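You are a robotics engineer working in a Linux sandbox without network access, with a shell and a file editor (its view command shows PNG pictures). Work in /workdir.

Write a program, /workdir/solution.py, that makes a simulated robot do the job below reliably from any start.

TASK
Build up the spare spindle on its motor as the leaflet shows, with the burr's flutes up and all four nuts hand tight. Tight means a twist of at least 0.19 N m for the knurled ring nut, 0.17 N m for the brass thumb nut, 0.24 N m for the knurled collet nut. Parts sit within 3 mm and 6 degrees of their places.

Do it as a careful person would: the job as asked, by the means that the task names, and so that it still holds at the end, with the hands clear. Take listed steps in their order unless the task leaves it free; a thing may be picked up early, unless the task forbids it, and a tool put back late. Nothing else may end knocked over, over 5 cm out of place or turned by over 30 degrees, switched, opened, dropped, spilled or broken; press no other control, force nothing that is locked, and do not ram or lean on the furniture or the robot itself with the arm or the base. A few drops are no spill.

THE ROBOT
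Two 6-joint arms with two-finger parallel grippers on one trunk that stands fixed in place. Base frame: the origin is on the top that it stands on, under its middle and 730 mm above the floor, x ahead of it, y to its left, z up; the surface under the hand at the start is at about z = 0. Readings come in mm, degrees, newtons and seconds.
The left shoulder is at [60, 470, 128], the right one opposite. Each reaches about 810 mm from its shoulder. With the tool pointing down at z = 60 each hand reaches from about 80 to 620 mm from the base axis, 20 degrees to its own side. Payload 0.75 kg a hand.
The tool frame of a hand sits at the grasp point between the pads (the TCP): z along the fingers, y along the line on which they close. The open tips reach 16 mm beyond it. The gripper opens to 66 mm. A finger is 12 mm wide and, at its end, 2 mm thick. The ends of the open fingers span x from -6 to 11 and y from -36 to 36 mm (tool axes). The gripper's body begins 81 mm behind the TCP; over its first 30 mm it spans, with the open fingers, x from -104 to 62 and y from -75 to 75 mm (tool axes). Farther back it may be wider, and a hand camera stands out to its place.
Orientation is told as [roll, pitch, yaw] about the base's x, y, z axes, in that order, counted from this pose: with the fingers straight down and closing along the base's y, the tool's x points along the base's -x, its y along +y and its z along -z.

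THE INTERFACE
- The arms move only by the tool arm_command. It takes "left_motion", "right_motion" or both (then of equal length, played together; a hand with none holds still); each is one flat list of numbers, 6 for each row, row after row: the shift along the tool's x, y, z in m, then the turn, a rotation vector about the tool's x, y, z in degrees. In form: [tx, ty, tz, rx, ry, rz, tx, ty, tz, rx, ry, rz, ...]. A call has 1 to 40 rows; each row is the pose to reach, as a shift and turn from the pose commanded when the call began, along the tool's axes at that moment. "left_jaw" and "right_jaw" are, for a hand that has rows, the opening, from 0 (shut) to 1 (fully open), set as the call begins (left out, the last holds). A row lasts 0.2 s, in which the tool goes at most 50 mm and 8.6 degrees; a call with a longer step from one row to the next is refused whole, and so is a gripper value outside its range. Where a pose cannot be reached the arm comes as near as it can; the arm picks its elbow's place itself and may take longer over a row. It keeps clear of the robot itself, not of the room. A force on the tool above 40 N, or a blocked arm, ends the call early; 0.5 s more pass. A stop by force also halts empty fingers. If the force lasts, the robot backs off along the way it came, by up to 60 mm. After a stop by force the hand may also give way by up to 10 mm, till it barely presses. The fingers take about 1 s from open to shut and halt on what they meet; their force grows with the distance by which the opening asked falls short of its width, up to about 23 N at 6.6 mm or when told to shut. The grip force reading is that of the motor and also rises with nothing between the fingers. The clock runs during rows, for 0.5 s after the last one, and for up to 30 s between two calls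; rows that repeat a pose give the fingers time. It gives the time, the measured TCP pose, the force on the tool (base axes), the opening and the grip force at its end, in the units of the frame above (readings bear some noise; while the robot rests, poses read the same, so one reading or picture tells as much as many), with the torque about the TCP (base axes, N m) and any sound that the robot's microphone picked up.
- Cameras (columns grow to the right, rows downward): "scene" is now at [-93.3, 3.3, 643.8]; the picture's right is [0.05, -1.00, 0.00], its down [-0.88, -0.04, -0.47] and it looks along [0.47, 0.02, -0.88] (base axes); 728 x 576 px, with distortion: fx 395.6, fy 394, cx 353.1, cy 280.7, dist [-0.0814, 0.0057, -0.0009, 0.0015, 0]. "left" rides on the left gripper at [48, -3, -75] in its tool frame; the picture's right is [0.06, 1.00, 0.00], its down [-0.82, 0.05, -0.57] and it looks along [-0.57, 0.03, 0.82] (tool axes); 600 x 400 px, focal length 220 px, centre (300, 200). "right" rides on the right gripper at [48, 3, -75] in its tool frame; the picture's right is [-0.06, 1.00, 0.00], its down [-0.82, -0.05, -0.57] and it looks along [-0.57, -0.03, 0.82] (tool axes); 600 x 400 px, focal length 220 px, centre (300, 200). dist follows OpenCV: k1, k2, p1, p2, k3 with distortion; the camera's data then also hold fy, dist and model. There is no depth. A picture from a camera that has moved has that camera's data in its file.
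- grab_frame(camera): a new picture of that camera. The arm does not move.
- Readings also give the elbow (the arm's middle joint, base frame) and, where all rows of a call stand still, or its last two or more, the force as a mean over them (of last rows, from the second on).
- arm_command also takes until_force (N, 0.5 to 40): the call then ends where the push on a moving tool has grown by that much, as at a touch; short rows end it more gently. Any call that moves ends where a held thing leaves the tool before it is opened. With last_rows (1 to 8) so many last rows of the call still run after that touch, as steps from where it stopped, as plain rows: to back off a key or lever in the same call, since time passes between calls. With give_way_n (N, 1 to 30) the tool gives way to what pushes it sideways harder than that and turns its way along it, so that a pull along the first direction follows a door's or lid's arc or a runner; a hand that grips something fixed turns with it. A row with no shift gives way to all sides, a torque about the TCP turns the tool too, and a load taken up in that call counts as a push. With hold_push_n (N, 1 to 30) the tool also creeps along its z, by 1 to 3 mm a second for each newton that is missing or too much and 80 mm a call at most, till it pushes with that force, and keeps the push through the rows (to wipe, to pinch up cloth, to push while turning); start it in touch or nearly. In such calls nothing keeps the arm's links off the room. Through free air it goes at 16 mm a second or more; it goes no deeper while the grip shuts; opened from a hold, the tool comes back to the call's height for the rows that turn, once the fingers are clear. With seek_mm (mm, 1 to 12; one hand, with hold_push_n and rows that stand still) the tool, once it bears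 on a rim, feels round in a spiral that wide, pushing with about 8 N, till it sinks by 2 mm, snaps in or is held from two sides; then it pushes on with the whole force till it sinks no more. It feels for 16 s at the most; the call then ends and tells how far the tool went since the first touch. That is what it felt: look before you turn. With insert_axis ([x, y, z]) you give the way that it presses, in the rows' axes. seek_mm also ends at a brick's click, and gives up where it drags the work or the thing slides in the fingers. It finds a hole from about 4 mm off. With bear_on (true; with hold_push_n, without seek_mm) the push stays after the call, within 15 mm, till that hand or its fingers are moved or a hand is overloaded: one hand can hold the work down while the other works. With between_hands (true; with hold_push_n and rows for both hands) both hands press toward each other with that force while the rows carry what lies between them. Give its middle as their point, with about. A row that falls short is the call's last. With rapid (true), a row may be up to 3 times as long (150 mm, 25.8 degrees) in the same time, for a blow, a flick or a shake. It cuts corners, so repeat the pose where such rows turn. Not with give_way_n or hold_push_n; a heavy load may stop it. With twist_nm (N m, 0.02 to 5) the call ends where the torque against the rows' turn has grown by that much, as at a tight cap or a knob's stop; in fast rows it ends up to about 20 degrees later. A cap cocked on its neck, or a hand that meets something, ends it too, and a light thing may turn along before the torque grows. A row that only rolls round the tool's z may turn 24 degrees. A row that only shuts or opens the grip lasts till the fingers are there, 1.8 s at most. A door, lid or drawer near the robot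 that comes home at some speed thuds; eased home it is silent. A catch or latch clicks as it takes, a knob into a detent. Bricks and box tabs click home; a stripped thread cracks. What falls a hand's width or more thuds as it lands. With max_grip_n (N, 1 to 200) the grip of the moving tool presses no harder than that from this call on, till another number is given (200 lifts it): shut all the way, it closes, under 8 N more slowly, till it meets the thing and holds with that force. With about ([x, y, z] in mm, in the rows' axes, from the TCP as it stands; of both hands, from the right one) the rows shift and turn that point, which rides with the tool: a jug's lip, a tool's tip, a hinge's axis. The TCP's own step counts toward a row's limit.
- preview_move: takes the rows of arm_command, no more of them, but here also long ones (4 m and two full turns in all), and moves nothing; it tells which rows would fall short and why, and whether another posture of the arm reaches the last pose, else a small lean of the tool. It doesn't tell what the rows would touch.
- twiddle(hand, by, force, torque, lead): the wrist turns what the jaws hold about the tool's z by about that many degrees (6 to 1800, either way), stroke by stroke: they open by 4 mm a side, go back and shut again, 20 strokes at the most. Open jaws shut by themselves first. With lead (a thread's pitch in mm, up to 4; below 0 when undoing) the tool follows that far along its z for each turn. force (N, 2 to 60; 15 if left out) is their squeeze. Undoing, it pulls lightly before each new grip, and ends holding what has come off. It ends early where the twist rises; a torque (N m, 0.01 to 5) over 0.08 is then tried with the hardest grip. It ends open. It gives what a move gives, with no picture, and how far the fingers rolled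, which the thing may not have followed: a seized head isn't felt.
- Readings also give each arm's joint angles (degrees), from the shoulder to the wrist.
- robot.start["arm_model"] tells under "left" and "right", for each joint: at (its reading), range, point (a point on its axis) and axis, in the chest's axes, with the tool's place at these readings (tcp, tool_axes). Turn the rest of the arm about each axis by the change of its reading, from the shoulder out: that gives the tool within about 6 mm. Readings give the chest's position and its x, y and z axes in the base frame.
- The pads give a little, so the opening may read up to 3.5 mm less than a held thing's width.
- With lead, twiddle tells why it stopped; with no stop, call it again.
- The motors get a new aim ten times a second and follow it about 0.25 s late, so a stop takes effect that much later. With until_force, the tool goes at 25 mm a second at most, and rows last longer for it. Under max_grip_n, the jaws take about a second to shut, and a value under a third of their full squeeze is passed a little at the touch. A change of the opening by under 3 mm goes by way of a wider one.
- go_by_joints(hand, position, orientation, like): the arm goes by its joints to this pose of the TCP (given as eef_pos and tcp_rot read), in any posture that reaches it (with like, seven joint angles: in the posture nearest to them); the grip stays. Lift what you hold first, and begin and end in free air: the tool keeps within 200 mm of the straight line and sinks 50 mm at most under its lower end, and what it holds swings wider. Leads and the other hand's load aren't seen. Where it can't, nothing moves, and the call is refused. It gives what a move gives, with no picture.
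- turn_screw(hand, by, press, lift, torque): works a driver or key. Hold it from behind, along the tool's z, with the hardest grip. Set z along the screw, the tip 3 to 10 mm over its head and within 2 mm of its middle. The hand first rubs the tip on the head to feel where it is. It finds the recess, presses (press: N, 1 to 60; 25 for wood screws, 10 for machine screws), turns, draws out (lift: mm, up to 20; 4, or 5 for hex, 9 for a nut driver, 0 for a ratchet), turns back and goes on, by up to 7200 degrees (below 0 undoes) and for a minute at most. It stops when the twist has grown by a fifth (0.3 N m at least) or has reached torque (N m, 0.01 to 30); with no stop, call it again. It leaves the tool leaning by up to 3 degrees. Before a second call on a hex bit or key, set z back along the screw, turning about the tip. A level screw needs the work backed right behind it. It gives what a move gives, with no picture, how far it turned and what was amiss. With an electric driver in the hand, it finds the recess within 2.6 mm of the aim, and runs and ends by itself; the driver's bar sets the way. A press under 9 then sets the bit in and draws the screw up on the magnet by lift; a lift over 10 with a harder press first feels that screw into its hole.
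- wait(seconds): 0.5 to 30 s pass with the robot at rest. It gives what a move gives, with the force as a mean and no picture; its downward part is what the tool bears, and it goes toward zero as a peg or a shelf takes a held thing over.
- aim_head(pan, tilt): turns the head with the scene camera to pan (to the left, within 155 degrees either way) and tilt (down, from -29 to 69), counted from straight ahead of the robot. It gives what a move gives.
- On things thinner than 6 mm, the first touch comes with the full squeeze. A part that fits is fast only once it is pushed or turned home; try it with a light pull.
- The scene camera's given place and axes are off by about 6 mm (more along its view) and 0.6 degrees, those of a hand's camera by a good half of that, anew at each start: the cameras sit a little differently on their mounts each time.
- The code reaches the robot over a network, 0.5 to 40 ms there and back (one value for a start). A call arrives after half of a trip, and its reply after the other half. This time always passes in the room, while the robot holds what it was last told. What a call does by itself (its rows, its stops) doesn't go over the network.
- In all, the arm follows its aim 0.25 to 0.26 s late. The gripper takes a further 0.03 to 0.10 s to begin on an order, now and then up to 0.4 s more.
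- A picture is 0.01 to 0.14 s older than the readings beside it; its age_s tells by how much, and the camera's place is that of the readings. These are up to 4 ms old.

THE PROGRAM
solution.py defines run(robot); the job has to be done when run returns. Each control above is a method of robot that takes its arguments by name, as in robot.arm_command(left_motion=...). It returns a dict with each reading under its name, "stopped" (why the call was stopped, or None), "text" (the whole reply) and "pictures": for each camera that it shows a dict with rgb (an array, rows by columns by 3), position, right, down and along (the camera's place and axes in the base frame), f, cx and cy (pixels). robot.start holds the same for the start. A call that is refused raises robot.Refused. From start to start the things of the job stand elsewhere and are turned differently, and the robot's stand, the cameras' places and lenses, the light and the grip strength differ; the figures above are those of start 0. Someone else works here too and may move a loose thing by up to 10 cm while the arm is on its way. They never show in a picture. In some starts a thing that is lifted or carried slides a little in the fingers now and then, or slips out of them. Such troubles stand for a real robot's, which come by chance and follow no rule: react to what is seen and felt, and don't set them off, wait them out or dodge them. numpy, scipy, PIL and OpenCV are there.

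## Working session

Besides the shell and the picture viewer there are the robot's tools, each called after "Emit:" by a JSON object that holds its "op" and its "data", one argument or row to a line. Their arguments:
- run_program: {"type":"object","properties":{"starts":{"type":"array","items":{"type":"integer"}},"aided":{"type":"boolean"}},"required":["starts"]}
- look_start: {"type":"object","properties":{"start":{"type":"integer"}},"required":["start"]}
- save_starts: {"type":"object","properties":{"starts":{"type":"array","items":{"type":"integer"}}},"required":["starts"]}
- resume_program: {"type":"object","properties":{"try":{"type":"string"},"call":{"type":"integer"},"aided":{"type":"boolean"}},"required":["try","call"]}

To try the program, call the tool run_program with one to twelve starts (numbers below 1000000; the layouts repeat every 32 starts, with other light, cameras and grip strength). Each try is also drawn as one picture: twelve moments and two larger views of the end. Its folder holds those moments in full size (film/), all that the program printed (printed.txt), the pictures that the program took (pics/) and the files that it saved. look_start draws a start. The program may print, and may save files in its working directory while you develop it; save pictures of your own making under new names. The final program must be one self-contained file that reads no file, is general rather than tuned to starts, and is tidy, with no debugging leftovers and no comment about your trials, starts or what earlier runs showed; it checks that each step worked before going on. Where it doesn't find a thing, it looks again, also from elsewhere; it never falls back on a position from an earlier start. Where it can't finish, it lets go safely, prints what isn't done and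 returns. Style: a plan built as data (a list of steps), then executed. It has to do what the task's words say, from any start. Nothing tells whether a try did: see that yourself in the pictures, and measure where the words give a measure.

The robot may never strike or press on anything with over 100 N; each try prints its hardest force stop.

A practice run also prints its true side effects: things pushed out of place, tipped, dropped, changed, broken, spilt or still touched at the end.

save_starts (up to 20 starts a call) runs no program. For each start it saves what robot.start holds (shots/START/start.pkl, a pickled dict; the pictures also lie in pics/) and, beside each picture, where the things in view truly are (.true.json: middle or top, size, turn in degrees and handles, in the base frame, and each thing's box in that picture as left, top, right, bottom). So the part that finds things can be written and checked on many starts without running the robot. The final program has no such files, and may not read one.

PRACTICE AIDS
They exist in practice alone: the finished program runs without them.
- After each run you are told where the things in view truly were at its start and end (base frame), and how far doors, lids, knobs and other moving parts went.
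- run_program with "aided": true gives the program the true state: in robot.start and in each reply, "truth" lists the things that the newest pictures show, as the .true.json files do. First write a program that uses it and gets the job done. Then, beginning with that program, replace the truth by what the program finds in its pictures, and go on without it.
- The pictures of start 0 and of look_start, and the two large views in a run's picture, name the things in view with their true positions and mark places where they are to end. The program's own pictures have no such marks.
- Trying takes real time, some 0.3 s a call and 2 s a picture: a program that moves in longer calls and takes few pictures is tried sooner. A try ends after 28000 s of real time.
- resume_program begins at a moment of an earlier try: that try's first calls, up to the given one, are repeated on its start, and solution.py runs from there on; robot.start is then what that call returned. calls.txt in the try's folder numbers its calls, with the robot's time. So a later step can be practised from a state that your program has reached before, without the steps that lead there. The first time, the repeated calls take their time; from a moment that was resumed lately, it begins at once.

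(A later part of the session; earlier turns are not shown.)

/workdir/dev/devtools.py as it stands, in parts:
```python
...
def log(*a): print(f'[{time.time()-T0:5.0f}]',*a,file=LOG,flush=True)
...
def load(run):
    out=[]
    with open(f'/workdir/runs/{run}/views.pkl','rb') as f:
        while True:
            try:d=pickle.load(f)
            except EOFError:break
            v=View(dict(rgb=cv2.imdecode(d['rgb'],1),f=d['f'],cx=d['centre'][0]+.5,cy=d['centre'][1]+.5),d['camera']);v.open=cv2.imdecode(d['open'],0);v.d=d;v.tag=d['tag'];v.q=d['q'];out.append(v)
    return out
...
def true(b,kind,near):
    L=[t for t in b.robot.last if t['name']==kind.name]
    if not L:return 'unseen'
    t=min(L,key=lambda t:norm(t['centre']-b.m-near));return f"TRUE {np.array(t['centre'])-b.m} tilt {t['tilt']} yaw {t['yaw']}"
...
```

```bash
cd /workdir/dev && cat j_work.py k_main.py; cat build.py runner.txt devtools.py
```

```text
from i_bench import *

# ---------------------------------------------------------------- handling parts

STROKE = 130.0            # the wrist rolls so far to either side when it turns a nut
PADS = shift(0, 0, TIP - 4)


@dataclass
class Thread:
    pitch: float
    tight: float              # the height of the nut's foot when it is home
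    twist: float              # the least that counts as tight, in N m
    at_once: bool = False     # the nut is held from above and turned before it is let go


@dataclass
class Step:
    kind: Kind
    place: Place
    thread: Thread = None

    @property
    def leans(self):
        return {0: 0.0} if self.thread and self.thread.at_once else EASY_LEANS


class Fitter(Bench):
    """Takes the parts and fits them."""

    def carry_out(self, step):
        """Does one step, over again where something goes amiss, until the part is seen in its place."""
        shunned, last = [], None
        log('==', step.kind.name, self.now())  # dev
        for _ in range(12):
            grip = None
            try:
                part = self.fetchable(step.kind, step.place.at)
                grip = plan_grip(part, step.place, step.leans, self.arms.values(), self.bodies(part), shunned)
                if grip is None:
                    part, grip = self.make_room(part, shunned)
                log('  grip', part.kind.name, grip.arm.hand, round(grip.cost, 1), 'lean', round(angle(grip.hold[:3, 2], -UP)), grip.hold[:3, 3], 'to', grip.place.at, grip.arm.joints(grip.take).round(), grip.arm.joints(grip.put @ inv(grip.hold)).round())  # dev
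                self.take(part, grip)
                T = self.lower(grip.arm, grip.place, grip.put)
                if grip.place is not step.place:
                    self.let_go(grip.arm, T)
                elif self.finish(grip.arm, step, T):
                    return
            except Trouble as trouble:
                log('  TROUBLE', trouble, self.now())  # dev
                shunned += [grip.take] if grip and not isinstance(trouble, Lost) else []
                last = trouble
                self.recover()
        raise Trouble(f"the {step.kind.name} could not be fitted ({last})")

    def make_room(self, part, shunned):
        """The nearest loose neighbour of a part that cannot be taken, and a grip that brings it to a free spot."""
        for other in sorted(self.loose(), key=lambda other: norm(other.middle - part.middle)):
            if other is not part and norm(other.middle - part.middle) < 130 and (other := self.inspect(other)):
                places = self.parking(other.kind, self.bodies(other))
                if grip := choose_grip(other, places, self.arms.values(), self.bodies(other), ALL_LEANS | WIDE_LEANS, shunned):
                    return other, grip
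        raise Trouble(f"there is no way to take the {part.kind.name}")

    def parking(self, kind, bodies):
        places = standing_places(kind, self.arms.values(), bodies)
        for side in lying_places(kind, self.arms.values(), bodies) if kind is not SHIELD else ():
            side.cost = -3 if kind is BURR else 3
            places.append(side)
        return places

    def recover(self):
        """Brings the hands back to a known state: empty, open and in free air."""
        for arm in self.arms.values():
            with contextlib.suppress(Trouble):
                if arm.load and arm.gap < arm.load.kind.width - 6:
                    arm.load = None
                if arm.load:
                    self.put_aside(arm)
                elif arm.gap < JAW - 3 or arm.was_stopped:
                    self.withdraw(arm)

    def put_aside(self, arm):
        kind = arm.load.kind
        self.lift(arm)
        way = best_put(arm, kind, arm.load.T, self.parking(kind, self.bodies()), Obstacles(self.bodies()))
        self.let_go(arm, self.lower(arm, *way[1:]) if way else arm.tool @ arm.load.T)

    def stand_clear(self):
        with contextlib.suppress(Trouble, self.robot.Refused):
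            self.recover()
            self.rest()

    # -- taking

    def take(self, part, grip):
        arm, kind = grip.arm, part.kind
        self.go(arm, arm.joints(grip.take @ shift(z=-BACK_OFF)))
        view = self.look(arm)
        seen = refined(Part(kind, part.T, part.flat), [view], self.bodies(part)[:1], 1.2, 2.0)
        log('  close', round(view.share, 2), between(part.T, seen.T), round(seen.share, 2), true(self, kind, part.middle))  # dev
        keep(view, 'close', bodies=[(kind.name, seen.T)])  # dev
        if seen.share < 0.38:
            self.forget(part)
            raise Lost(f"the {kind.name} is not where it was")
        take = shift(*seen.middle) @ pose(self.turned(part, seen)) @ shift(*-part.middle) @ grip.take
        part.T = seen.T
        stopped = arm.glide(take @ shift(z=-9), jaw=grip.opening)
        if stopped or arm.glide(take, 4):
            raise Trouble(f"the hand met something on its way to the {kind.name}")
        arm.settle(take, 0.9, 2)
        log('  at', between(take, arm.tool), arm.force)  # dev
        hold = inv(arm.tool) @ take @ grip.hold
        hold[1, 3] = grip.hold[1, 3]
        arm.set_jaw(0, 2)
        log('  shut', arm.gap)  # dev
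        if abs(arm.gap + 1.3 - kind.width) > 3:
            arm.set_jaw(grip.opening, 2)
            raise Trouble(f"the {kind.name} is not between the fingers")
        self.forget(part)
        arm.load = Part(kind, hold)
        self.lift(arm)

    @staticmethod
    def turned(part, seen):
        """The rotation from one estimate of a part to another, but for a spin that makes no difference."""
        return swing(part.T[:3, 2], seen.T[:3, 2]) if part.kind.round else seen.T[:3, :3] @ part.T[:3, :3].T

    def lift(self, arm):
        """Draws the held part straight up, off the bench or off the motor."""
        foot = (arm.tool @ arm.load.T)[:3, 3]
        top = max([SHAFT_TOP] + [carry(part.T, part.shape.high)[2] for part in self.parts if part.fitted])
        rise = top + 8 - foot[2] if norm(foot[:2]) < 8 else 0 if foot[2] > SHAFT_TOP else LIFT
        while rise > 0 and joint_room(arm.rough_joints(shift(z=rise) @ arm.tool)) < 0:
            rise -= 3
        if rise > 0:
            arm.glide(shift(z=rise) @ arm.tool, 7)

    # -- putting

    def measure_held(self, arm, ledges=()):
        """Fits what the hand holds in a new picture; it may have pivoted or slid between the pads.

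        If it stands on one of the ledges, that tells its distance better than the picture does.
        """
        view, load, covers = self.look(arm), arm.load, [self.rig] + [part for part in self.parts if part.fitted]
        tool, into = view.camera @ inv(arm.mount), inv(load.T) @ PADS
        body = Body(load.shape, tool @ load.T)
        spread = spread_about(spread_of(0.5, 0.3, 0.7, 0.8, 2, 1), into)
        found = fit(body, [view], spread, covers, (3, 3, 2, 1.5, 1.5), spacing=2)
        slides = np.array([(x, 0, z) for x in np.arange(-4, 4.1, 1.0) for z in np.arange(-8, 8.1, 1.0)])
        options = []
        for pivot in range(-32, 33, 4):
            held = Part(load.kind, tool @ PADS @ pose(ry(pivot)) @ inv(into))
            steps = slides @ (inv(tool) @ held.T)[:3, :3]
            scores = evidence(held, [view], covers, np.c_[steps, 0 * steps])
            scores = scores - np.abs(scores.max()) * (0.02 * norm(slides, axis=1) + 0.005 * abs(pivot))
            options.append((scores.max(), held.T @ shift(*steps[scores.argmax()])))
        start = max(options, key=lambda option: option[0])[1]
        slid = np.abs(between(PADS, inv(tool) @ start @ into))
        wide = spread_about(spread_of(0.5 + slid[0] / 2, 0.3, 0.7 + slid[2], 0.8, 2 + slid[4], 1.0), into)
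        second = fit(body, [view], wide, covers, (3, 3, 2, 1.5, 1.5), start, 2)
        log('   narrow', between(PADS, inv(tool) @ found.T @ into), round(found.share, 2), 'wide', between(PADS, inv(tool) @ second.T @ into), round(second.share, 2), round(view.share, 2))  # dev
        if second.share > found.share + (0.0 if load.kind.width > 20 else 0.1):
            found, spread = second, wide
        T = found.T
        for ledge in ledges:
            if abs(T[2, 3] - ledge) < 2.5:
                doubt = np.linalg.inv(0.3 * found.sharpness + np.linalg.inv(4 * spread))
                rate = np.r_[T[2, :3], 0, 0, 0]
                T = nudged(T, doubt @ rate * (ledge - 0.3 - T[2, 3]) / (rate @ doubt @ rate + 0.6 ** 2))
        log('   held foot', T[:3, 3], 'mid', carry(T, load.shape.middle), round(angle(T[:3, 2], UP), 1), true(self, load.kind, T[:3, 3]))  # dev
        keep(view, 'hand', bodies=[(load.kind.name, T)])  # dev
        if found.share < 0.25 and abs(arm.gap + 1.3 - load.kind.width) > 3:
            arm.load = None
            raise Lost(f"the {load.kind.name} is not in the fingers")
        load.T = inv(tool) @ T
        return T

    def lower(self, arm, place, put):
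        """Leads the held part down to its seat, or as far as it goes; tells where it is."""
        kind, planned = arm.load.kind, arm.load.T

        def tool_for(z):
            return shift(z=z - put[2, 3]) @ put @ inv(arm.load.T)

        def height():
            return (arm.tool @ arm.load.T)[2, 3]

        self.go(arm, arm.joints(tool_for(place.top + 18)))
        self.measure_held(arm)
        if norm(between(planned, arm.load.T)) > 5:
            way = best_put(arm, kind, arm.load.T, [place], Obstacles(self.bodies()))
            if way is None and place.ledges:
                raise Trouble(f"the {kind.name} has slid in the fingers")
            if way and norm(between(put, way[2])) > 12:
                put = way[2]
            self.go(arm, arm.joints(tool_for(place.top + 18)))
            self.measure_held(arm)
        arm.glide(tool_for(place.top + 11), 5)
        xy, stalls, pecks = carry(put, (0, 0, place.guide))[:2], 0, 0
        while (z := height()) > place.seat - (1.5 if place.ledges else 0.5):
            guide = carry(arm.load.T, (0, 0, place.guide))
            ledge = max([ledge for ledge in place.ledges if ledge < z + 4] + [place.seat])
            if z > ledge + 14 and not stalls:
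                arm.glide(tool_for(ledge + 9), 5, free=False, until_force=7)
            else:
                depth = min(2.5, max(1.2, z - place.seat + 1)) + 1.5 * stalls
                arm.glide(shift(z=-depth) @ arm.steered(guide, xy), free=z > place.top + 3)
            log('   down', round(z - height(), 1), carry(arm.tool, guide)[:2] - xy, round(height(), 1), arm.force, round(angle((arm.tool @ arm.load.T)[:3, 2], UP), 1))  # dev
            stalls = stalls + 1 if z - height() < 0.5 else 0
            if stalls > 1:
                if not place.ledges:
                    break
                T = self.measure_held(arm, place.ledges)
                if T[2, 3] < place.seat + 1.5:
                    break
                if pecks > 3:
                    if T[2, 3] > place.top - 3:
                        raise Trouble(f"the {kind.name} does not go into its place")
                    break
                stalls, pecks = 0, pecks + 1
                arm.glide(tool_for(T[2, 3] + 4), 3, free=False)
                arm.steer(carry(arm.load.T, (0, 0, place.guide)), xy)
                log('   peck', carry(arm.tool, guide)[:2] - xy, round(height(), 1))  # dev
        return arm.tool @ arm.load.T

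    def let_go(self, arm, T):
        part, arm.load = Part(arm.load.kind, T), None
        self.parts.append(part)
        arm.set_jaw(opening_for(part.kind), 2)
        self.withdraw(arm)
        return part

    def withdraw(self, arm):
        if arm.was_stopped:
            arm.reset_aim()
        arm.glide(way_out(arm, arm.tool, 2 * round(arm.gap / 2), self.bodies()), 7, free=False)
        arm.set_jaw(JAW, 2)

    # -- finishing

    def finish(self, arm, step, T):
        """Lets a part go at its place and tightens it if it is a nut; tells whether it then sits right."""
        thread = step.thread
        if thread and thread.at_once and T[2, 3] < step.place.seat + 2.5:
            part, arm.load = Part(step.kind, T), None
            self.parts.append(part)
            self.screw(arm, step, part)
        else:
            part = self.let_go(arm, T)
            if thread and self.sits(arm, part, step.place, step.place.seat):
                arm = self.reach_for_nut(part)
                self.screw(arm, step, part)
        part.fitted = self.sits(arm, part, step.place, thread.tight if thread else step.place.seat)
        return part.fitted

    def sits(self, arm, part, place, height):
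        """Looks whether a part sits upright at this height; else notes where it is."""
        view, covers = self.look(arm), [self.rig] + [other for other in self.parts if other.fitted]
        home = shift(*place.at, height) @ pose(rz(180 * round(heading(part.T[:3, 0]) / 180)))
        options = []
        for z, size in [(height, 0.5)] + [(z, 1.2) for z in np.arange(height + 4, max(place.top, part.T[2, 3]) + 5, 6)]:
            body = Body(part.shape, shift(z=z - height) @ home)
            found = fit(body, [view], size ** 2 * spread_of(1.5, 1.5, 2.5, 4, 4, 3), covers, (4, 3, 2, 1.5, 1.5), spacing=2)
            options.append((found.share + 0.08 * (z == height), found.T))
        share, part.T = max(options, key=lambda option: option[0])
        log('  sits', round(options[0][0], 2), round(share, 2), part.T[:3, 3], 'mid', part.middle, round(part.tilt, 1), true(self, part.kind, part.middle), self.now())  # dev
        keep(view, 'after', bodies=[(part.kind.name, part.T)])  # dev
        if share < 0.38:
            self.forget(part)
            raise Lost(f"the {part.kind.name} is not on the motor")
        part.flat = False
        if abs(part.T[2, 3] - height) > 2.5 or part.tilt > 6:
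            return False
        part.T = home
        return True

    def reach_for_nut(self, nut):
        """Brings the open hand that reaches best round a nut, pointing straight down."""
        at = carry(nut.T, (0, 0, nut.kind.heights[0] + TIP - 5))
        poses = {arm: facing(heading(at - arm.root[:3, 3]), 0, at) for arm in self.arms.values()}
        arm = min(poses, key=lambda arm: strain(arm, poses[arm]))
        self.go(arm, arm.joints(way_out(arm, poses[arm], nut.kind.width + 12, self.bodies())))
        self.look(arm)
        arm.set_jaw(nut.kind.width + 12)
        if arm.glide(poses[arm], 6):
            raise Trouble(f"the hand met something on its way to the {nut.kind.name}")
        arm.settle(poses[arm], 1.0, 2)
        return arm

    def screw(self, arm, step, nut):
        """Turns a nut down, stroke by stroke, till it is tight. The hand stands round it, pointing straight down."""
        thread, xy, opening = step.thread, np.array(step.place.at, float), nut.kind.width + 7
        z, turned = arm.tool[2, 3], 0.0
        full = 360 * (step.place.seat - thread.tight) / thread.pitch
        while turned < full + 900:
            if turned or arm.gap > opening or angle(arm.tool[:3, 2], -UP) > 3:
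                arm.set_jaw(opening)
                arm.roll(-STROKE - arm.q[5])
                if arm.was_stopped:
                    arm.reset_aim()
                upright = pose(swing(arm.tool[:3, 2], -UP) @ arm.tool[:3, :3], (*xy, z - thread.pitch * min(turned, full) / 360))
                if norm(between(upright, arm.tool)[2:5]) > 1.5:
                    arm.glide(upright)
                arm.steer(PADS[:3, 3], xy, 0.5, 3)
                arm.set_jaw(0)
                if abs(arm.gap + 1.3 - nut.kind.width) > 3:
                    raise Trouble(f"the {nut.kind.name} is not between the fingers")
            began = arm.q[5]
            stopped = arm.roll(STROKE - began, twist_nm=0.1)
            tight = stopped and self.tighten(arm, 1.4 * thread.twist + 0.1)
            turned += max(arm.q[5] - began, 20)
            log('  roll', round(arm.q[5] - began), round(turned), carry(arm.tool, PADS[:3, 3]) - (*xy, 0), arm.gap, arm.force, arm.twist, bool(stopped), tight)  # dev
            if tight:
                break
        arm.set_jaw(opening)
        arm.roll(-arm.q[5])
        nut.T = shift(*xy, thread.tight)
        self.withdraw(arm)
        if not tight:
            raise Trouble(f"the {nut.kind.name} does not get tight")

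    @staticmethod
    def tighten(arm, twist):
        """Turns on in small steps till the nut bears this twist; tells whether it did."""
        felt = [0.0, 0.0]
        while arm.q[5] < HIGHEST[5] - 5:
            arm.roll(4)
            felt.append(arm.twist)
            log('    more', round(arm.q[5], 1), arm.twist, arm.gap)  # dev
            if min(felt[-1], felt[-2] + 0.09) > twist:
                return True
            if len(felt) > 7 and np.mean(felt[-3:]) < 0.08:
                break
        return False
from j_work import *

# ---------------------------------------------------------------- the job

ON_SHAFT = (SHAFT_TOP, SHAFT_STEP)
EITHER_END = range(0, 360, 180)

PLAN = [
    Step(DOWEL, Place(DOWEL_HOLES[0], 82, (FLANGE,))),
    Step(DOWEL, Place(DOWEL_HOLES[1], 82, (FLANGE,))),
    Step(SHIELD, Place((0, 0), FLANGE, (SHAFT_TOP, STUD_TOP, SHAFT_STEP, 112), turns=EITHER_END)),
    Step(BEARING, Place((0, 0), 116, ON_SHAFT)),
    Step(SPACER, Place((0, 0), 128, ON_SHAFT)),
    Step(BEARING, Place((0, 0), 144, ON_SHAFT)),
    Step(RING_NUT, Place((0, 0), 161, ON_SHAFT), Thread(pitch=1.5, tight=156, twist=0.19)),
    Step(HOUSING, Place((0, 0), 104, (SHAFT_TOP, 156, 148, 128, 116), guide=30, turns=EITHER_END)),
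    Step(THUMB_NUT, Place(STUDS[0], 186, (STUD_TOP,)), Thread(pitch=1.0, tight=180, twist=0.17, at_once=True)),
    Step(THUMB_NUT, Place(STUDS[1], 186, (STUD_TOP,)), Thread(pitch=1.0, tight=180, twist=0.17, at_once=True)),
    Step(DUST_RING, Place((0, 0), 180, (SHAFT_TOP,))),
    Step(COLLET, Place((0, 0), 201.8, (SHAFT_TOP,))),
    Step(BURR, Place((0, 0), 200.8, (228.5,))),
    Step(COLLET_NUT, Place((0, 0), 212, (263, 243, SHAFT_TOP), guide=20), Thread(pitch=1.5, tight=207, twist=0.24)),
]


def run(robot):
    fitter, to_do = None, list(PLAN)
    try:
        fitter = Fitter(robot)
        fitter.take_stock()
        while to_do:
            fitter.carry_out(to_do[0])
            del to_do[0]
    except (Trouble, robot.Refused) as trouble:
        print(f"Stopped: {trouble}.")
    if fitter:
        fitter.stand_clear()
    if to_do:
        print("Not done: " + ", ".join(step.kind.name for step in to_do) + ".")
    else:
        print("The spindle is built up.")
"""build.py dev|final [steps] -> /workdir/solution.py"""
import sys,re,os
os.chdir('/workdir/dev')
F='a_geom b_shape c_view d_arm e_parts f_plan g_find h_grip i_bench j_work k_main'.split()
def text(dev):
    out=[]
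    for f in F:
        L=[l for l in open(f+'.py').read().split('\n') if not re.match(r'from [a-k]_\w+ import \*',l) and (dev or not l.endswith('# dev'))]
        out.append('\n'.join(L).strip('\n'))
    return re.sub(r'\n{4,}','\n\n\n','\n\n\n'.join(out))+'\n'
if sys.argv[1]=='final':
    open('/workdir/solution.py','w').write(text(False))
else:
    d=open('devtools.py').read();d=d[:d.index('def seed(b)')]
    d='\n'.join(l for l in d.split('\n') if not l.startswith(('from k_main','import a_geom','sys.path.insert')))
    extra=open(sys.argv[2]).read() if len(sys.argv)>2 else ''
    open('/workdir/solution.py','w').write(text(True)+d+open('runner.txt').read()+extra)

_run=run
_init=Fitter.__init__
def _dev_init(s,robot):
    L=[t for t in robot.truth.values() if t['name']=='spindle motor']
    s.m=np.array(L[0]['centre'])*(1,1,0) if L else np.zeros(3)
    robot.last=getattr(robot.__dict__,'get')('last',[]);robot.fitter=s
    _init(s,robot)
Fitter.__init__=_dev_init
def run(robot):
    robot=Rec(robot)
    try: _run(robot)
    except Exception:
        import traceback;log(traceback.format_exc());print(traceback.format_exc()[-600:])
    log('END cpu',round(time.process_time()),robot.fitter.now())
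import sys,pickle,time,json
from k_main import *
import a_geom,j_work,i_bench
np.set_printoptions(suppress=True,linewidth=200,precision=2)
LOG=open('log.txt','a');T0=time.time()
def log(*a): print(f'[{time.time()-T0:5.0f}]',*a,file=LOG,flush=True)
N=[0]
def keep(view,tag,**k):
    N[0]+=1;d=dict(rgb=cv2.imencode('.png',view.rgb)[1],open=cv2.imencode('.png',view.open)[1],f=view.f,centre=view.centre,camera=view.camera,q=getattr(view,'q',None),tag=tag,**k)
    with open('views.pkl','ab') as f: pickle.dump(d,f)
def load(run):
    out=[]
    with open(f'/workdir/runs/{run}/views.pkl','rb') as f:
        while True:
            try:d=pickle.load(f)
            except EOFError:break
            v=View(dict(rgb=cv2.imdecode(d['rgb'],1),f=d['f'],cx=d['centre'][0]+.5,cy=d['centre'][1]+.5),d['camera']);v.open=cv2.imdecode(d['open'],0);v.d=d;v.tag=d['tag'];v.q=d['q'];out.append(v)
    return out
def draw(view,bodies,at=None,half=60,k=3,rot=True,spacing=2.):
    im=cv2.resize(view.rgb,None,fx=k,fy=k,interpolation=cv2.INTER_CUBIC)
    for b in bodies:
        for u in view.project(carry(b.T,view.trace(b,(),spacing)[0])): cv2.circle(im,tuple(np.clip((u+.5)*k-.5,-9,9999).round().astype(int).tolist()),0 if k<4 else 1,(255,0,0) if k<4 else (0,255,255),-1)
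    if at is not None:
        u=np.clip(view.project(np.array(at,float)),half,view.size-half).astype(int);im=im[(u[1]-half)*k:(u[1]+half)*k,(u[0]-half)*k:(u[0]+half)*k]
    return np.ascontiguousarray(im[::-1,::-1] if rot else im)
sys.path.insert(0,'/workdir');from mont import mont
class Rec:
    """Logs every call of the robot to calls.jsonl and keeps the newest truth."""
    def __init__(s,robot):
        s.robot=robot;s.start=robot.start;s.Refused=robot.Refused;s.f=open('calls.jsonl','a');s.truth={};s.n=0;s.take(robot.start)
    def take(s,r):
        T=r.get('truth') or []
        for t in T:
            for k in [k for k,u in s.truth.items() if u['name']==t['name'] and (norm(np.subtract(u['centre'],t['centre']))<4 or not any(w in t['name'] for w in('dowel','bearing','thumb')))]: del s.truth[k]
        for t in T: s.truth[t['name'],tuple(t['centre'])]=t
        if T: s.last=T
    def __getattr__(s,name):
        def call(**k):
            r=getattr(s.robot,name)(**k);s.n+=1;s.take(r)
            extra=[l for l in r.get('text','').split('\n') if not l.startswith(('left_','right_','left joints','right joints','time:','chest','head pan'))]
            d={a:b for a,b in r.items() if a not in('text','pictures','truth')};d.update(call=name,n=s.n,args={a:(b if not a.endswith('motion') else np.round(b,5).tolist()) for a,b in k.items()},extra=extra)
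            s.f.write(json.dumps(d,default=lambda x:np.asarray(x).tolist())+'\n');s.f.flush()
            if name not in('grab_frame','aim_head') and (r.get('stopped') or extra): 'as much as was asked' in str(r.get('stopped')) and name=='arm_command' or log('  #',s.n,name,(' | '.join(extra) or r['stopped'])[:400])
            return r
        return call

import builtins
builtins.log=log;builtins.keep=keep
class P(pickle.Pickler):
    def persistent_id(s,o):
        if isinstance(o,Kind):return('k',o.name)
        if isinstance(o,Rec):return('r',0)
        if isinstance(o,View):return('v',0)
        if o is RIG:return('g',0)
        if isinstance(o,Shape):
            for k in KINDS:
                if o is k.shape:return('s',k.name)
def save(o,name):
    with open(name,'wb') as f:P(f).dump(o)
def restore(name,robot):
    K={k.name:k for k in KINDS}
    class U(pickle.Unpickler):
        def persistent_load(s,i):return {'k':lambda:K[i[1]],'s':lambda:K[i[1]].shape,'r':lambda:robot,'g':lambda:RIG,'v':lambda:None}[i[0]]()
    return U(open(name,'rb')).load()
def true(b,kind,near):
    L=[t for t in b.robot.last if t['name']==kind.name]
    if not L:return 'unseen'
    t=min(L,key=lambda t:norm(t['centre']-b.m-near));return f"TRUE {np.array(t['centre'])-b.m} tilt {t['tilt']} yaw {t['yaw']}"
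builtins.true=true
def seed(b):
    b.m=np.array([t for t in b.robot.truth.values() if t['name']=='spindle motor'][0]['centre'])*(1,1,0)
    pickle.dump((b.robot.truth,b.m,b.stand),open('truth.pkl','wb'))
    for t in b.robot.truth.values():
        for k in KINDS:
            if k.name==t['name']:
                p=np.array(t['centre'])-b.m;vs=sorted([v for v in b.views if v.shows(p[None]+(0,0,10),[b.rig])[0]],key=lambda v:norm(v.eye-p))[:3]
                part=locate(k,vs,p[:2],3,[b.rig]) if vs else Part(k,rested(k.shape,np.eye(3),p[:2]))
                if t['tilt']<3 and part.tilt>170: part.T=part.T@shift(z=k.shape.high[2])@FLIP
                b.parts.append(part)

def begin(robot,run,call):
    robot=Rec(robot);robot.n=call;b=restore(f'/workdir/runs/{run}/state{call}.pkl',robot);robot.last=getattr(b,'last',[]);return robot,b
def mark(b):
    b.last=b.robot.last;save(b,f'state{b.robot.n}.pkl');log('== state',b.robot.n,'t',b.arms['left'].reply['time'],b.arms['right'].reply['time'])
```

```bash
cd /workdir && ls runs | tail -12 && grep -n -A60 "== brass thumb nut" runs/016_start1/log.txt | cut -c1-190 | head -120
```

```text
015_start75
015_start78
015_start80
015_start84
015_start87
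015_start92
016_start0
016_start1
016_start18
016_start27
016_start42
016_start8
421:[ 1370] == brass thumb nut (672.2, 539)
422-[ 1381]   inspect brass thumb nut [  93.09 -330.54   19.41] 0 True 0.7 33 TRUE [  93. -331.   20.] tilt 0 yaw -143.0
423-[ 1384]   grip brass thumb nut right 7.0 lean 10 [ 2.74  0.   20.05] to (np.float64(-87.0), np.float64(-132.0)) [ 35.  -5. 138.   6.  39. -31.] [ 83.   8. 120.   1.  42.  -9.]
424-[ 1390]   close 0.98 [ 0.04 -0.02  0.01 -0.02 -0.06 -0.  ] 0.81 TRUE [  93. -331.   20.] tilt 0 yaw -143.0
425-[ 1395]   at [1.27 0.34 1.01 0.05 0.2  0.1 ] [1.5, 0.8, 1.3]
426-[ 1399]   shut 20.6
427-[ 1411]    narrow [-0.18 -0.03 -0.22 -0.07 -1.1   0.02] 0.67 wide [-0.18 -0.03 -0.22 -0.07 -1.1   0.02] 0.67 0.9
428-[ 1411]    held foot [ -87.85 -132.71   26.48] mid [ -87.84 -132.79   33.98] 0.6 TRUE [ -88. -134.   35.] tilt 0 yaw -111.0
429-[ 1414]    down 1.9 [ 0.57 -0.19] 19.0 [0.2, 1.0, 2.4] 0.4
430-[ 1415]    down 2.7 [ 0.71 -0.02] 16.4 [1.0, 0.3, 2.3] 0.4
431-[ 1416]    down 3.0 [ 0.16 -0.86] 13.4 [0.2, 1.1, 2.4] 0.4
432-[ 1418]    down 2.2 [ 0.59 -0.51] 11.2 [0.1, -1.4, 6.6] 0.4
433-[ 1433]   inspect brass thumb nut [ -86.16 -128.89   19.5 ] 180 True 0.61 30 TRUE [ -86. -133.   20.] tilt 0 yaw -111.0
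434-[ 1441]   inspect brass thumb nut [ -86.46 -133.29   19.23] 0 True 0.56 43 TRUE [ -86. -133.   20.] tilt 0 yaw -111.0
435-[ 1451]   inspect brass thumb nut [ -86.53 -133.07   19.18] 0 True 0.6 74 TRUE [ -86. -133.   20.] tilt 0 yaw -111.0
436-[ 1451]   grip brass thumb nut left 1.7 lean 0 [ 0.   0.  20.2] to (0, 49) [-85.  53.  43.  -1.  84.   6.] [-71.  10.  81.  -1.  89.  -0.]
437-[ 1463]   close 0.85 [ 0.12 -0.44  0.05 -0.08  0.01 -0.03] 0.7 TRUE [ -86. -133.   20.] tilt 0 yaw -111.0
438-[ 1466]   at [-0.3   0.42 -0.3  -0.05 -0.22 -0.34] [0.4, 4.4, 0.7]
439-[ 1470]   shut 20.5
440-[ 1484]    narrow [ 0.18 -0.3   0.22 -0.09 -0.11 -0.02] 0.67 wide [-0.17 -0.23  1.57 -0.1   0.99 -0.01] 0.72 0.83
441-[ 1484]    held foot [ -2.95  48.14 205.93] mid [ -2.98  48.03 213.43] 0.8 TRUE [ -4.  48. 215.] tilt 0 yaw -90.0
442-[ 1487]    down 3.1 [0.04 0.52] 197.5 [0.0, 0.3, -1.0] 0.3
443-[ 1488]    down 2.8 [ 0.2  -0.14] 194.7 [0.9, -4.9, 1.8] 0.3
444-[ 1489]    down 2.1 [ 0.35 -0.17] 192.6 [1.1, -3.7, 0.4] 0.1
445-[ 1491]    down 2.3 [ 0.14 -0.17] 190.3 [1.4, -5.0, 1.3] 0.1
446-[ 1492]    down 2.2 [ 0.35 -0.31] 188.1 [1.3, -4.1, 2.1] 0.1
447-[ 1494]    down 2.5 [ 0.43 -0.52] 185.6 [2.8, -6.1, 2.3] 0.1
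448-[ 1496]    down 1.3 [ 0.44 -0.56] 184.3 [1.5, -7.1, 3.9] 0.2
449-[ 1503]   roll 130 130 [ -0.03   0.39 193.99] 20.5 [1.0, -0.7, 2.6] 0.0 False None
450-[ 1518]   roll 259 390 [  0.7    0.15 193.6 ] 20.3 [1.0, -2.4, 0.1] 0.03 False None
451-[ 1536]   roll 259 649 [  0.8    0.25 193.2 ] 20.8 [2.0, -4.3, 0.3] 0.04 False None
452-[ 1555]   roll 259 908 [  0.35   0.17 193.09] 20.4 [0.3, 0.0, 0.2] 0.0 False None
453-[ 1573]   roll 259 1167 [  1.27  -0.13 192.8 ] 20.7 [0.1, 0.6, -0.1] 0.07 False None
454-[ 1592]   roll 259 1426 [  0.41   0.57 191.99] 20.4 [0.1, 0.6, 0.1] 0.01 False None
455-[ 1617]   roll 259 1685 [  0.3    0.51 189.6 ] 20.5 [-0.4, 1.4, 0.1] 0.07 False None
456-[ 1639]   roll 260 1944 [  1.01   0.1  189.61] 20.8 [0.2, 2.0, 0.1] 0.05 False None
457-[ 1663]   roll 259 2204 [  1.3    0.18 189.61] 20.3 [1.2, -0.4, 0.3] 0.1 False None
458-[ 1677]   # 633 arm_command stopped in row 3 (left hand): the torque grew by the amount asked; the commanded pose is now the measured one
459-[ 1680]     more -117.6 0.05 20.6
460-[ 1683]     more -113.7 0.14 20.6
461-[ 1686]     more -109.8 0.1 20.4
462-[ 1690]     more -106.1 0.13 20.3
463-[ 1693]     more -102.2 0.15 20.3
464-[ 1697]     more -98.6 0.22 20.3
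465-[ 1700]     more -94.6 0.25 20.3
466-[ 1703]     more -90.7 0.29 20.3
467-[ 1707]     more -87.0 0.28 20.3
468-[ 1710]     more -83.3 0.32 20.4
469-[ 1714]     more -79.1 0.3 20.4
470-[ 1717]     more -75.2 0.27 20.4
471-[ 1720]     more -70.3 0.19 20.4
472-[ 1724]     more -66.5 0.24 20.3
473-[ 1727]     more -62.1 0.21 19.9
474-[ 1731]     more -58.4 0.2 20.0
475-[ 1734]     more -54.9 0.3 20.0
476-[ 1737]     more -51.3 0.4 19.6
477-[ 1737]   roll 79 2282 [ -4.66   2.02 187.58] 19.6 [-2.9, 3.6, 5.4] 0.4 True True
478-[ 1749]   sits 0.85 0.85 [  0.46  48.77 179.85] mid [  0.45  48.77 187.35] 0.1 TRUE [  0.  48. 188.] tilt 0 yaw -151.0 (855.2, 657)
479:[ 1749] == brass thumb nut (855.2, 657)
480-[ 1758]   inspect brass thumb nut [  36.67 -362.67   13.41] 152 False 0.63 34 TRUE [  39. -361.    8.] tilt 0 yaw 84.0
481-[ 1765]   inspect brass thumb nut [  38.64 -360.65    7.6 ] 0 True 0.81 79 TRUE [  39. -361.    8.] tilt 0 yaw 84.0
482-[ 1765]   grip brass thumb nut right 0.9 lean 0 [ 0.   0.  20.2] to (0, -49) [ 40.  -9. 145.  -1.  45. -20.] [74. 23. 62. -1. 95.  4.]
483-[ 1772]   close 0.93 [ 0.18  0.15 -0.03  0.06 -0.01  0.  ] 0.78 TRUE [  39. -361.    8.] tilt 0 yaw 84.0
484-[ 1774]   at [-0.43  0.55  0.37 -0.    0.25 -0.1 ] [1.9, -0.1, 3.2]
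485-[ 1776]   shut 20.6
486-[ 1787]    narrow [-0.47  0.24 -0.3   0.17 -0.28  0.02] 0.7 wide [-0.95  0.29  1.09  0.2   0.46  0.02] 0.83 0.83
487-[ 1787]    held foot [  1.46 -48.42 203.98] mid [  1.51 -48.31 211.48] 1.0 TRUE [  1. -50. 213.] tilt 1 yaw 93.0
488-[ 1791]    down 3.8 [0.69 0.09] 195.3 [3.1, 9.9, 3.6] 0.4
489-[ 1792]    down 3.9 [0.69 0.01] 191.3 [3.2, 10.8, 2.8] 0.4
490-[ 1794]    down 1.3 [-1.3   0.33] 190.1 [2.5, 8.4, 2.5] 0.6
491-[ 1795]    down 0.2 [ 0.01 -0.01] 189.9 [1.6, 4.1, 0.9] 0.5
492-[ 1797]    down 2.3 [0.23 0.09] 187.6 [2.7, 6.7, 2.6] 0.4
493-[ 1801]    down 1.0 [-0.07  0.28] 186.6 [2.5, 8.1, 1.8] 0.4
494-[ 1804]    down 2.2 [0.14 0.56] 184.4 [2.5, 5.2, 3.7] 0.4
495-[ 1813]   roll 126 126 [  0.34  -0.55 192.88] 20.5 [1.4, 2.9, 2.8] 0.03 False None
496-[ 1834]   roll 260 385 [  0.37  -0.3  194.21] 20.8 [-0.2, -5.9, -0.2] -0.01 False None
497-[ 1858]   roll 259 644 [  0.34  -0.24 193.98] 20.4 [0.8, -0.7, -0.4] 0.04 False None
498-[ 1880]   roll 259 903 [  0.22  -0.42 188.65] 20.8 [0.4, 1.1, -0.1] 0.01 False None
499-[ 1897]   roll 259 1162 [ -0.16   0.42 189.04] 20.7 [0.8, 0.1, -0.3] 0.01 False None
500-[ 1919]   roll 259 1421 [ -0.03   0.11 189.33] 20.5 [0.1, 3.0, -0.4] 0.04 False None
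501-[ 1941]   roll 259 1680 [ -0.04  -0.29 189.43] 20.7 [1.3, 4.0, 1.7] 0.04 False None
502-[ 1977]   roll 260 1939 [ -0.06  -0.09 188.34] 20.3 [0.7, -0.1, -0.1] 0.01 False None
503-[ 1993]   # 729 arm_command stopped in row 6 (right hand): the torque grew by the amount asked; the commanded pose is now the measured one
504-[ 1996]     more -20.2 0.12 20.6
505-[ 1999]     more -16.3 0.08 20.6
506-[ 2001]     more -12.3 0.16 20.6
507-[ 2004]     more -8.5 0.12 20.6
508-[ 2007]     more -4.3 0.15 20.6
509-[ 2009]     more -0.2 0.14 20.6
510-[ 2012]     more 3.3 0.14 20.6
511-[ 2015]     more 7.4 0.15 20.6
512-[ 2018]     more 11.6 0.18 20.6
513-[ 2021]     more 15.3 0.15 20.6
514-[ 2023]     more 19.3 0.17 20.6
515-[ 2026]     more 23.6 0.16 20.6
516-[ 2029]     more 27.3 0.15 20.6
517-[ 2032]     more 31.3 0.21 20.6
518-[ 2034]     more 35.0 0.15 20.6
519-[ 2036]     more 39.1 0.17 20.6
520-[ 2038]     more 43.2 0.18 20.6
521-[ 2041]     more 46.9 0.21 20.6
522-[ 2043]     more 51.0 0.2 20.6
523-[ 2045]     more 55.3 0.21 20.6
524-[ 2047]     more 58.9 0.24 20.6
525-[ 2050]     more 62.8 0.23 20.6
526-[ 2053]     more 66.8 0.27 20.6
527-[ 2056]     more 71.0 0.24 20.6
528-[ 2060]     more 74.9 0.27 20.6
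529-[ 2063]     more 78.8 0.25 20.6
530-[ 2066]     more 82.6 0.28 20.6
531-[ 2068]     more 86.8 0.27 20.6
532-[ 2072]     more 90.8 0.32 20.6
533-[ 2074]     more 94.5 0.3 20.6
534-[ 2076]     more 98.3 0.33 20.6
535-[ 2080]     more 102.6 0.34 20.6
536-[ 2080]   roll 233 2172 [ -0.04  -0.18 188.03] 20.6 [1.6, 2.0, 2.1] 0.34 True True
537-[ 2088]   sits 0.86 0.86 [ -0.08 -49.09 179.81] mid [ -0.02 -49.19 187.31] 0.9 TRUE [  0. -50. 188.] tilt 0 yaw 83.0 (996.1, 767)
538-[ 2088] == dust ring (996.1, 767)
539-[ 2094]   inspect dust ring [  48.35 -245.74   17.  ] 0 True 0.73 66 TRUE [  48. -246.   17.] tilt 0 yaw 77.0
```

```bash
cd /workdir && python - <<'E'
import re
for s in (0,1,18,42):
    print('start',s)
    cur=[];name=None
    for l in open(f'runs/016_start{s}/log.txt'):
        l=l[8:]
        if l.startswith('=='): name=l.split('(')[0][3:]
        m=re.match(r'\s+more (\S+) (\S+) (\S+)',l)
        if m: cur.append((float(m[1]),float(m[2]),float(m[3])))
        elif cur:
            print(' ',name,'q6',cur[0][0],' '.join(f'{c[1]*100:.0f}' for c in cur),'| gap',cur[0][2],min(c[2] for c in cur),'|',l.strip()[:110]);cur=[]
E
```

```text
start 0
  knurled ring nut  q6 -95.3 22 25 22 30 33 38 | gap 39.0 38.5 | roll 54 1091 [  1.08   0.02 162.22] 38.6 [1.6, -3.2, 0.3] 0.38 True True
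  brass thumb nut  q6 -74.8 3 9 10 11 14 15 16 17 24 24 28 31 28 25 30 15 21 7 16 18 27 27 29 27 22 19 22 24 5 18 23 19 13 22 20 21 36 42 | gap 20.6 19.6 | roll 201 2402 [  5.57   4.6  188.25] 19.6 [-0.6, 7.0, 0.5] 0.42 True True
  brass thumb nut  q6 96.5 9 7 11 7 9 7 | gap 20.8 20.8 | roll 246 1670 [  0.09   0.02 187.97] 20.8 [-0.7, -2.2, -0.2] 0.07 True False
  brass thumb nut  q6 -93.1 2 0 4 1 1 2 | gap 20.5 20.5 | roll 57 1727 [  0.71  -0.42 185.89] 20.5 [1.4, -0.6, 1.9] 0.02 True False
  brass thumb nut  q6 -95.5 7 5 7 8 2 7 | gap 20.5 20.5 | roll 53 1780 [  2.76  -1.9  185.85] 20.5 [1.0, 0.4, 4.7] 0.07 True False
  brass thumb nut  q6 -117.2 8 19 10 14 14 17 12 17 11 12 18 13 12 14 18 20 18 14 16 18 21 19 21 21 18 17 19 18 20 20 24 22 23 26 22 22 28 20 24 23 19 24 22 26 26 20 20 3 16 14 17 10 23 33 27 33 33 33 33 32 12 20 24 38 40 | gap 20.5 18.0 | roll 266 2047 [ -3.72   7.64 185.4 ] 18.0 [4.2, 13.9, 0.5] 0.4 True True
start 1
  knurled ring nut  q6 -60.3 12 8 16 11 14 17 15 17 18 17 20 15 14 13 12 13 15 9 14 13 16 14 17 15 8 13 9 16 16 20 16 19 19 21 17 18 24 16 19 19 23 19 20 16 17 22 21 26 19 21 24 25 21 27 27 34 41 | gap 38.4 38.2 | roll 291 1069 [  0.09   0.06 160.39] 38.2 [2.0, 6.0, 2.8] 0.41 True True
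  brass thumb nut  q6 -117.6 5 14 10 13 15 22 25 29 28 32 30 27 19 24 21 20 30 40 | gap 20.6 19.6 | roll 79 2282 [ -4.66   2.02 187.58] 19.6 [-2.9, 3.6, 5.4] 0.4 True True
  brass thumb nut  q6 -20.2 12 8 16 12 15 14 14 15 18 15 17 16 15 21 15 17 18 21 20 21 24 23 27 24 27 25 28 27 32 30 33 34 | gap 20.6 20.6 | roll 233 2172 [ -0.04  -0.18 188.03] 20.6 [1.6, 2.0, 2.1] 0.34 True True
  knurled collet nut  q6 -13.5 18 25 36 36 47 | gap 29.9 29.9 | roll 131 1167 [  0.44   1.19 220.53] 30.5 [0.3, -5.5, 7.5] 0.47 True True
start 18
  knurled ring nut  q6 -37.3 27 31 34 42 | gap 38.3 38.3 | roll 104 1141 [ -0.47   1.03 162.47] 38.3 [-2.9, 4.6, -0.4] 0.42 True True
  brass thumb nut  q6 -65.0 7 17 22 11 3 9 | gap 20.9 20.4 | roll 85 2292 [ -0.08   0.47 187.75] 20.6 [-1.4, 1.7, 0.5] 0.09 True False
  brass thumb nut  q6 -123.5 19 14 25 30 28 21 19 13 20 20 33 47 | gap 20.1 19.4 | roll 48 2340 [ -5.64  -1.17 185.16] 19.4 [-4.6, 2.6, 0.7] 0.47 True True
  brass thumb nut  q6 -112.7 8 10 5 9 11 14 14 16 9 16 17 16 15 13 14 14 16 10 11 13 15 15 11 12 18 16 16 13 14 17 16 14 13 17 13 17 16 16 18 12 15 15 17 18 16 17 17 23 16 21 22 20 21 20 24 24 23 19 24 24 22 17 25 27 23 26 26 25 23 25 26 | gap 20.7 20.7 | roll 296 1980 [ -0.57  -0.82 189.11] 20.7 [0.5, -1.6, 0.7] 0.26 True False
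  brass thumb nut  q6 -125.5 4 13 22 27 22 23 28 27 24 24 32 34 | gap 20.6 20.2 | roll 47 2027 [ -0.25   0.16 185.09] 20.2 [2.4, 3.8, 2.3] 0.34 True True
  knurled collet nut  q6 -76.5 36 43 41 38 24 26 31 51 37 72 | gap 30.1 29.3 | roll 87 1123 [ -6.46   3.05 218.57] 29.3 [-6.5, 10.7, 0.5] 0.72 True True
start 42
  knurled ring nut  q6 -76.6 11 15 16 17 20 30 25 19 28 21 26 24 26 26 22 22 23 25 25 22 23 22 20 21 23 13 19 19 19 18 24 26 19 26 27 30 24 27 24 19 24 22 23 26 22 21 24 23 24 23 15 20 18 15 19 20 19 21 18 18 17 | gap 38.4 38.4 | roll 293 1071 [  0.06   0.19 160.3 ] 38.4 [0.8, -1.0, 2.3] 0.17 True False
  knurled ring nut  q6 -87.6 13 23 28 34 39 | gap 38.5 38.5 | roll 56 1126 [ -0.28  -0.02 160.17] 38.5 [-1.6, 1.2, -0.3] 0.39 True True
  brass thumb nut  q6 -92.4 13 11 22 25 27 27 30 20 36 26 23 29 33 40 | gap 20.4 19.4 | roll 87 2288 [ -5.56   1.82 188.14] 19.5 [-2.7, 2.7, 7.1] 0.4 True True
  brass thumb nut  q6 -76.0 16 17 11 15 18 15 17 15 14 19 14 17 25 10 24 22 24 24 20 21 21 25 22 25 24 25 29 28 32 28 29 27 28 26 26 20 14 15 18 22 13 30 38 | gap 20.6 19.5 | roll 220 2161 [ -5.79   3.01 189.1 ] 19.5 [-3.3, -4.2, -1.1] 0.38 True True
  knurled collet nut  q6 -73.8 16 14 9 27 30 39 49 | gap 30.9 30.3 | roll 78 1115 [  1.13   0.33 208.32] 30.3 [-2.9, 4.7, -0.3] 0.49 True True
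```

```bash
cd /workdir && ls runs/016_start1 && cat runs/016_start1/printed.txt | head -20; python - <<'E'
import json
L=[json.loads(l) for l in open('/workdir/runs/016_start1/calls.jsonl')]
print(L[640].keys()); print(L[640]['extra'], L[640]['args'])
import pickle
d=pickle.load(open('/workdir/shots/1/start.pkl','rb'))
print(d.keys())
print(json.load(open([f for f in __import__('glob').glob('/workdir/shots/1/**/*scene.true.json',recursive=True)][0]))[:3])
E
```

```text
calls.jsonl
calls.txt
film
film.png
log.txt
pics
printed.txt
solution.py
views.pkl
The spindle is built up.
dict_keys(['stopped', 'time', 'left_eef_pos', 'left_tcp_rot', 'left_wrist_force', 'left_wrist_torque', 'left_finger_gap', 'left_finger_force', 'left_joint angles', 'left_elbow', 'right_eef_pos', 'right_tcp_rot', 'right_wrist_force', 'right_wrist_torque', 'right_finger_gap', 'right_finger_force', 'right_joint angles', 'right_elbow', "left joints allow a turn about the tool's z of", 'chest position', 'chest axes', 'head pan, tilt', 'call', 'n', 'args', 'extra'])
[] {'left_motion': [0.0, 0.0, 0.0, -0.0, 0.0, 4.0]}
dict_keys(['stopped', 'text', 'time', 'left_eef_pos', 'left_tcp_rot', 'left_wrist_force', 'left_wrist_torque', 'left_finger_gap', 'left_finger_force', 'left_joint angles', 'left_elbow', 'right_eef_pos', 'right_tcp_rot', 'right_wrist_force', 'right_wrist_torque', 'right_finger_gap', 'right_finger_force', 'right_joint angles', 'right_elbow', 'chest position', 'chest axes', 'head pan, tilt', 'pictures', 'arm_model'])Traceback (most recent call last):
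  File "<stdin>", line 7, in <module>
KeyError: slice(None, 3, None)
```

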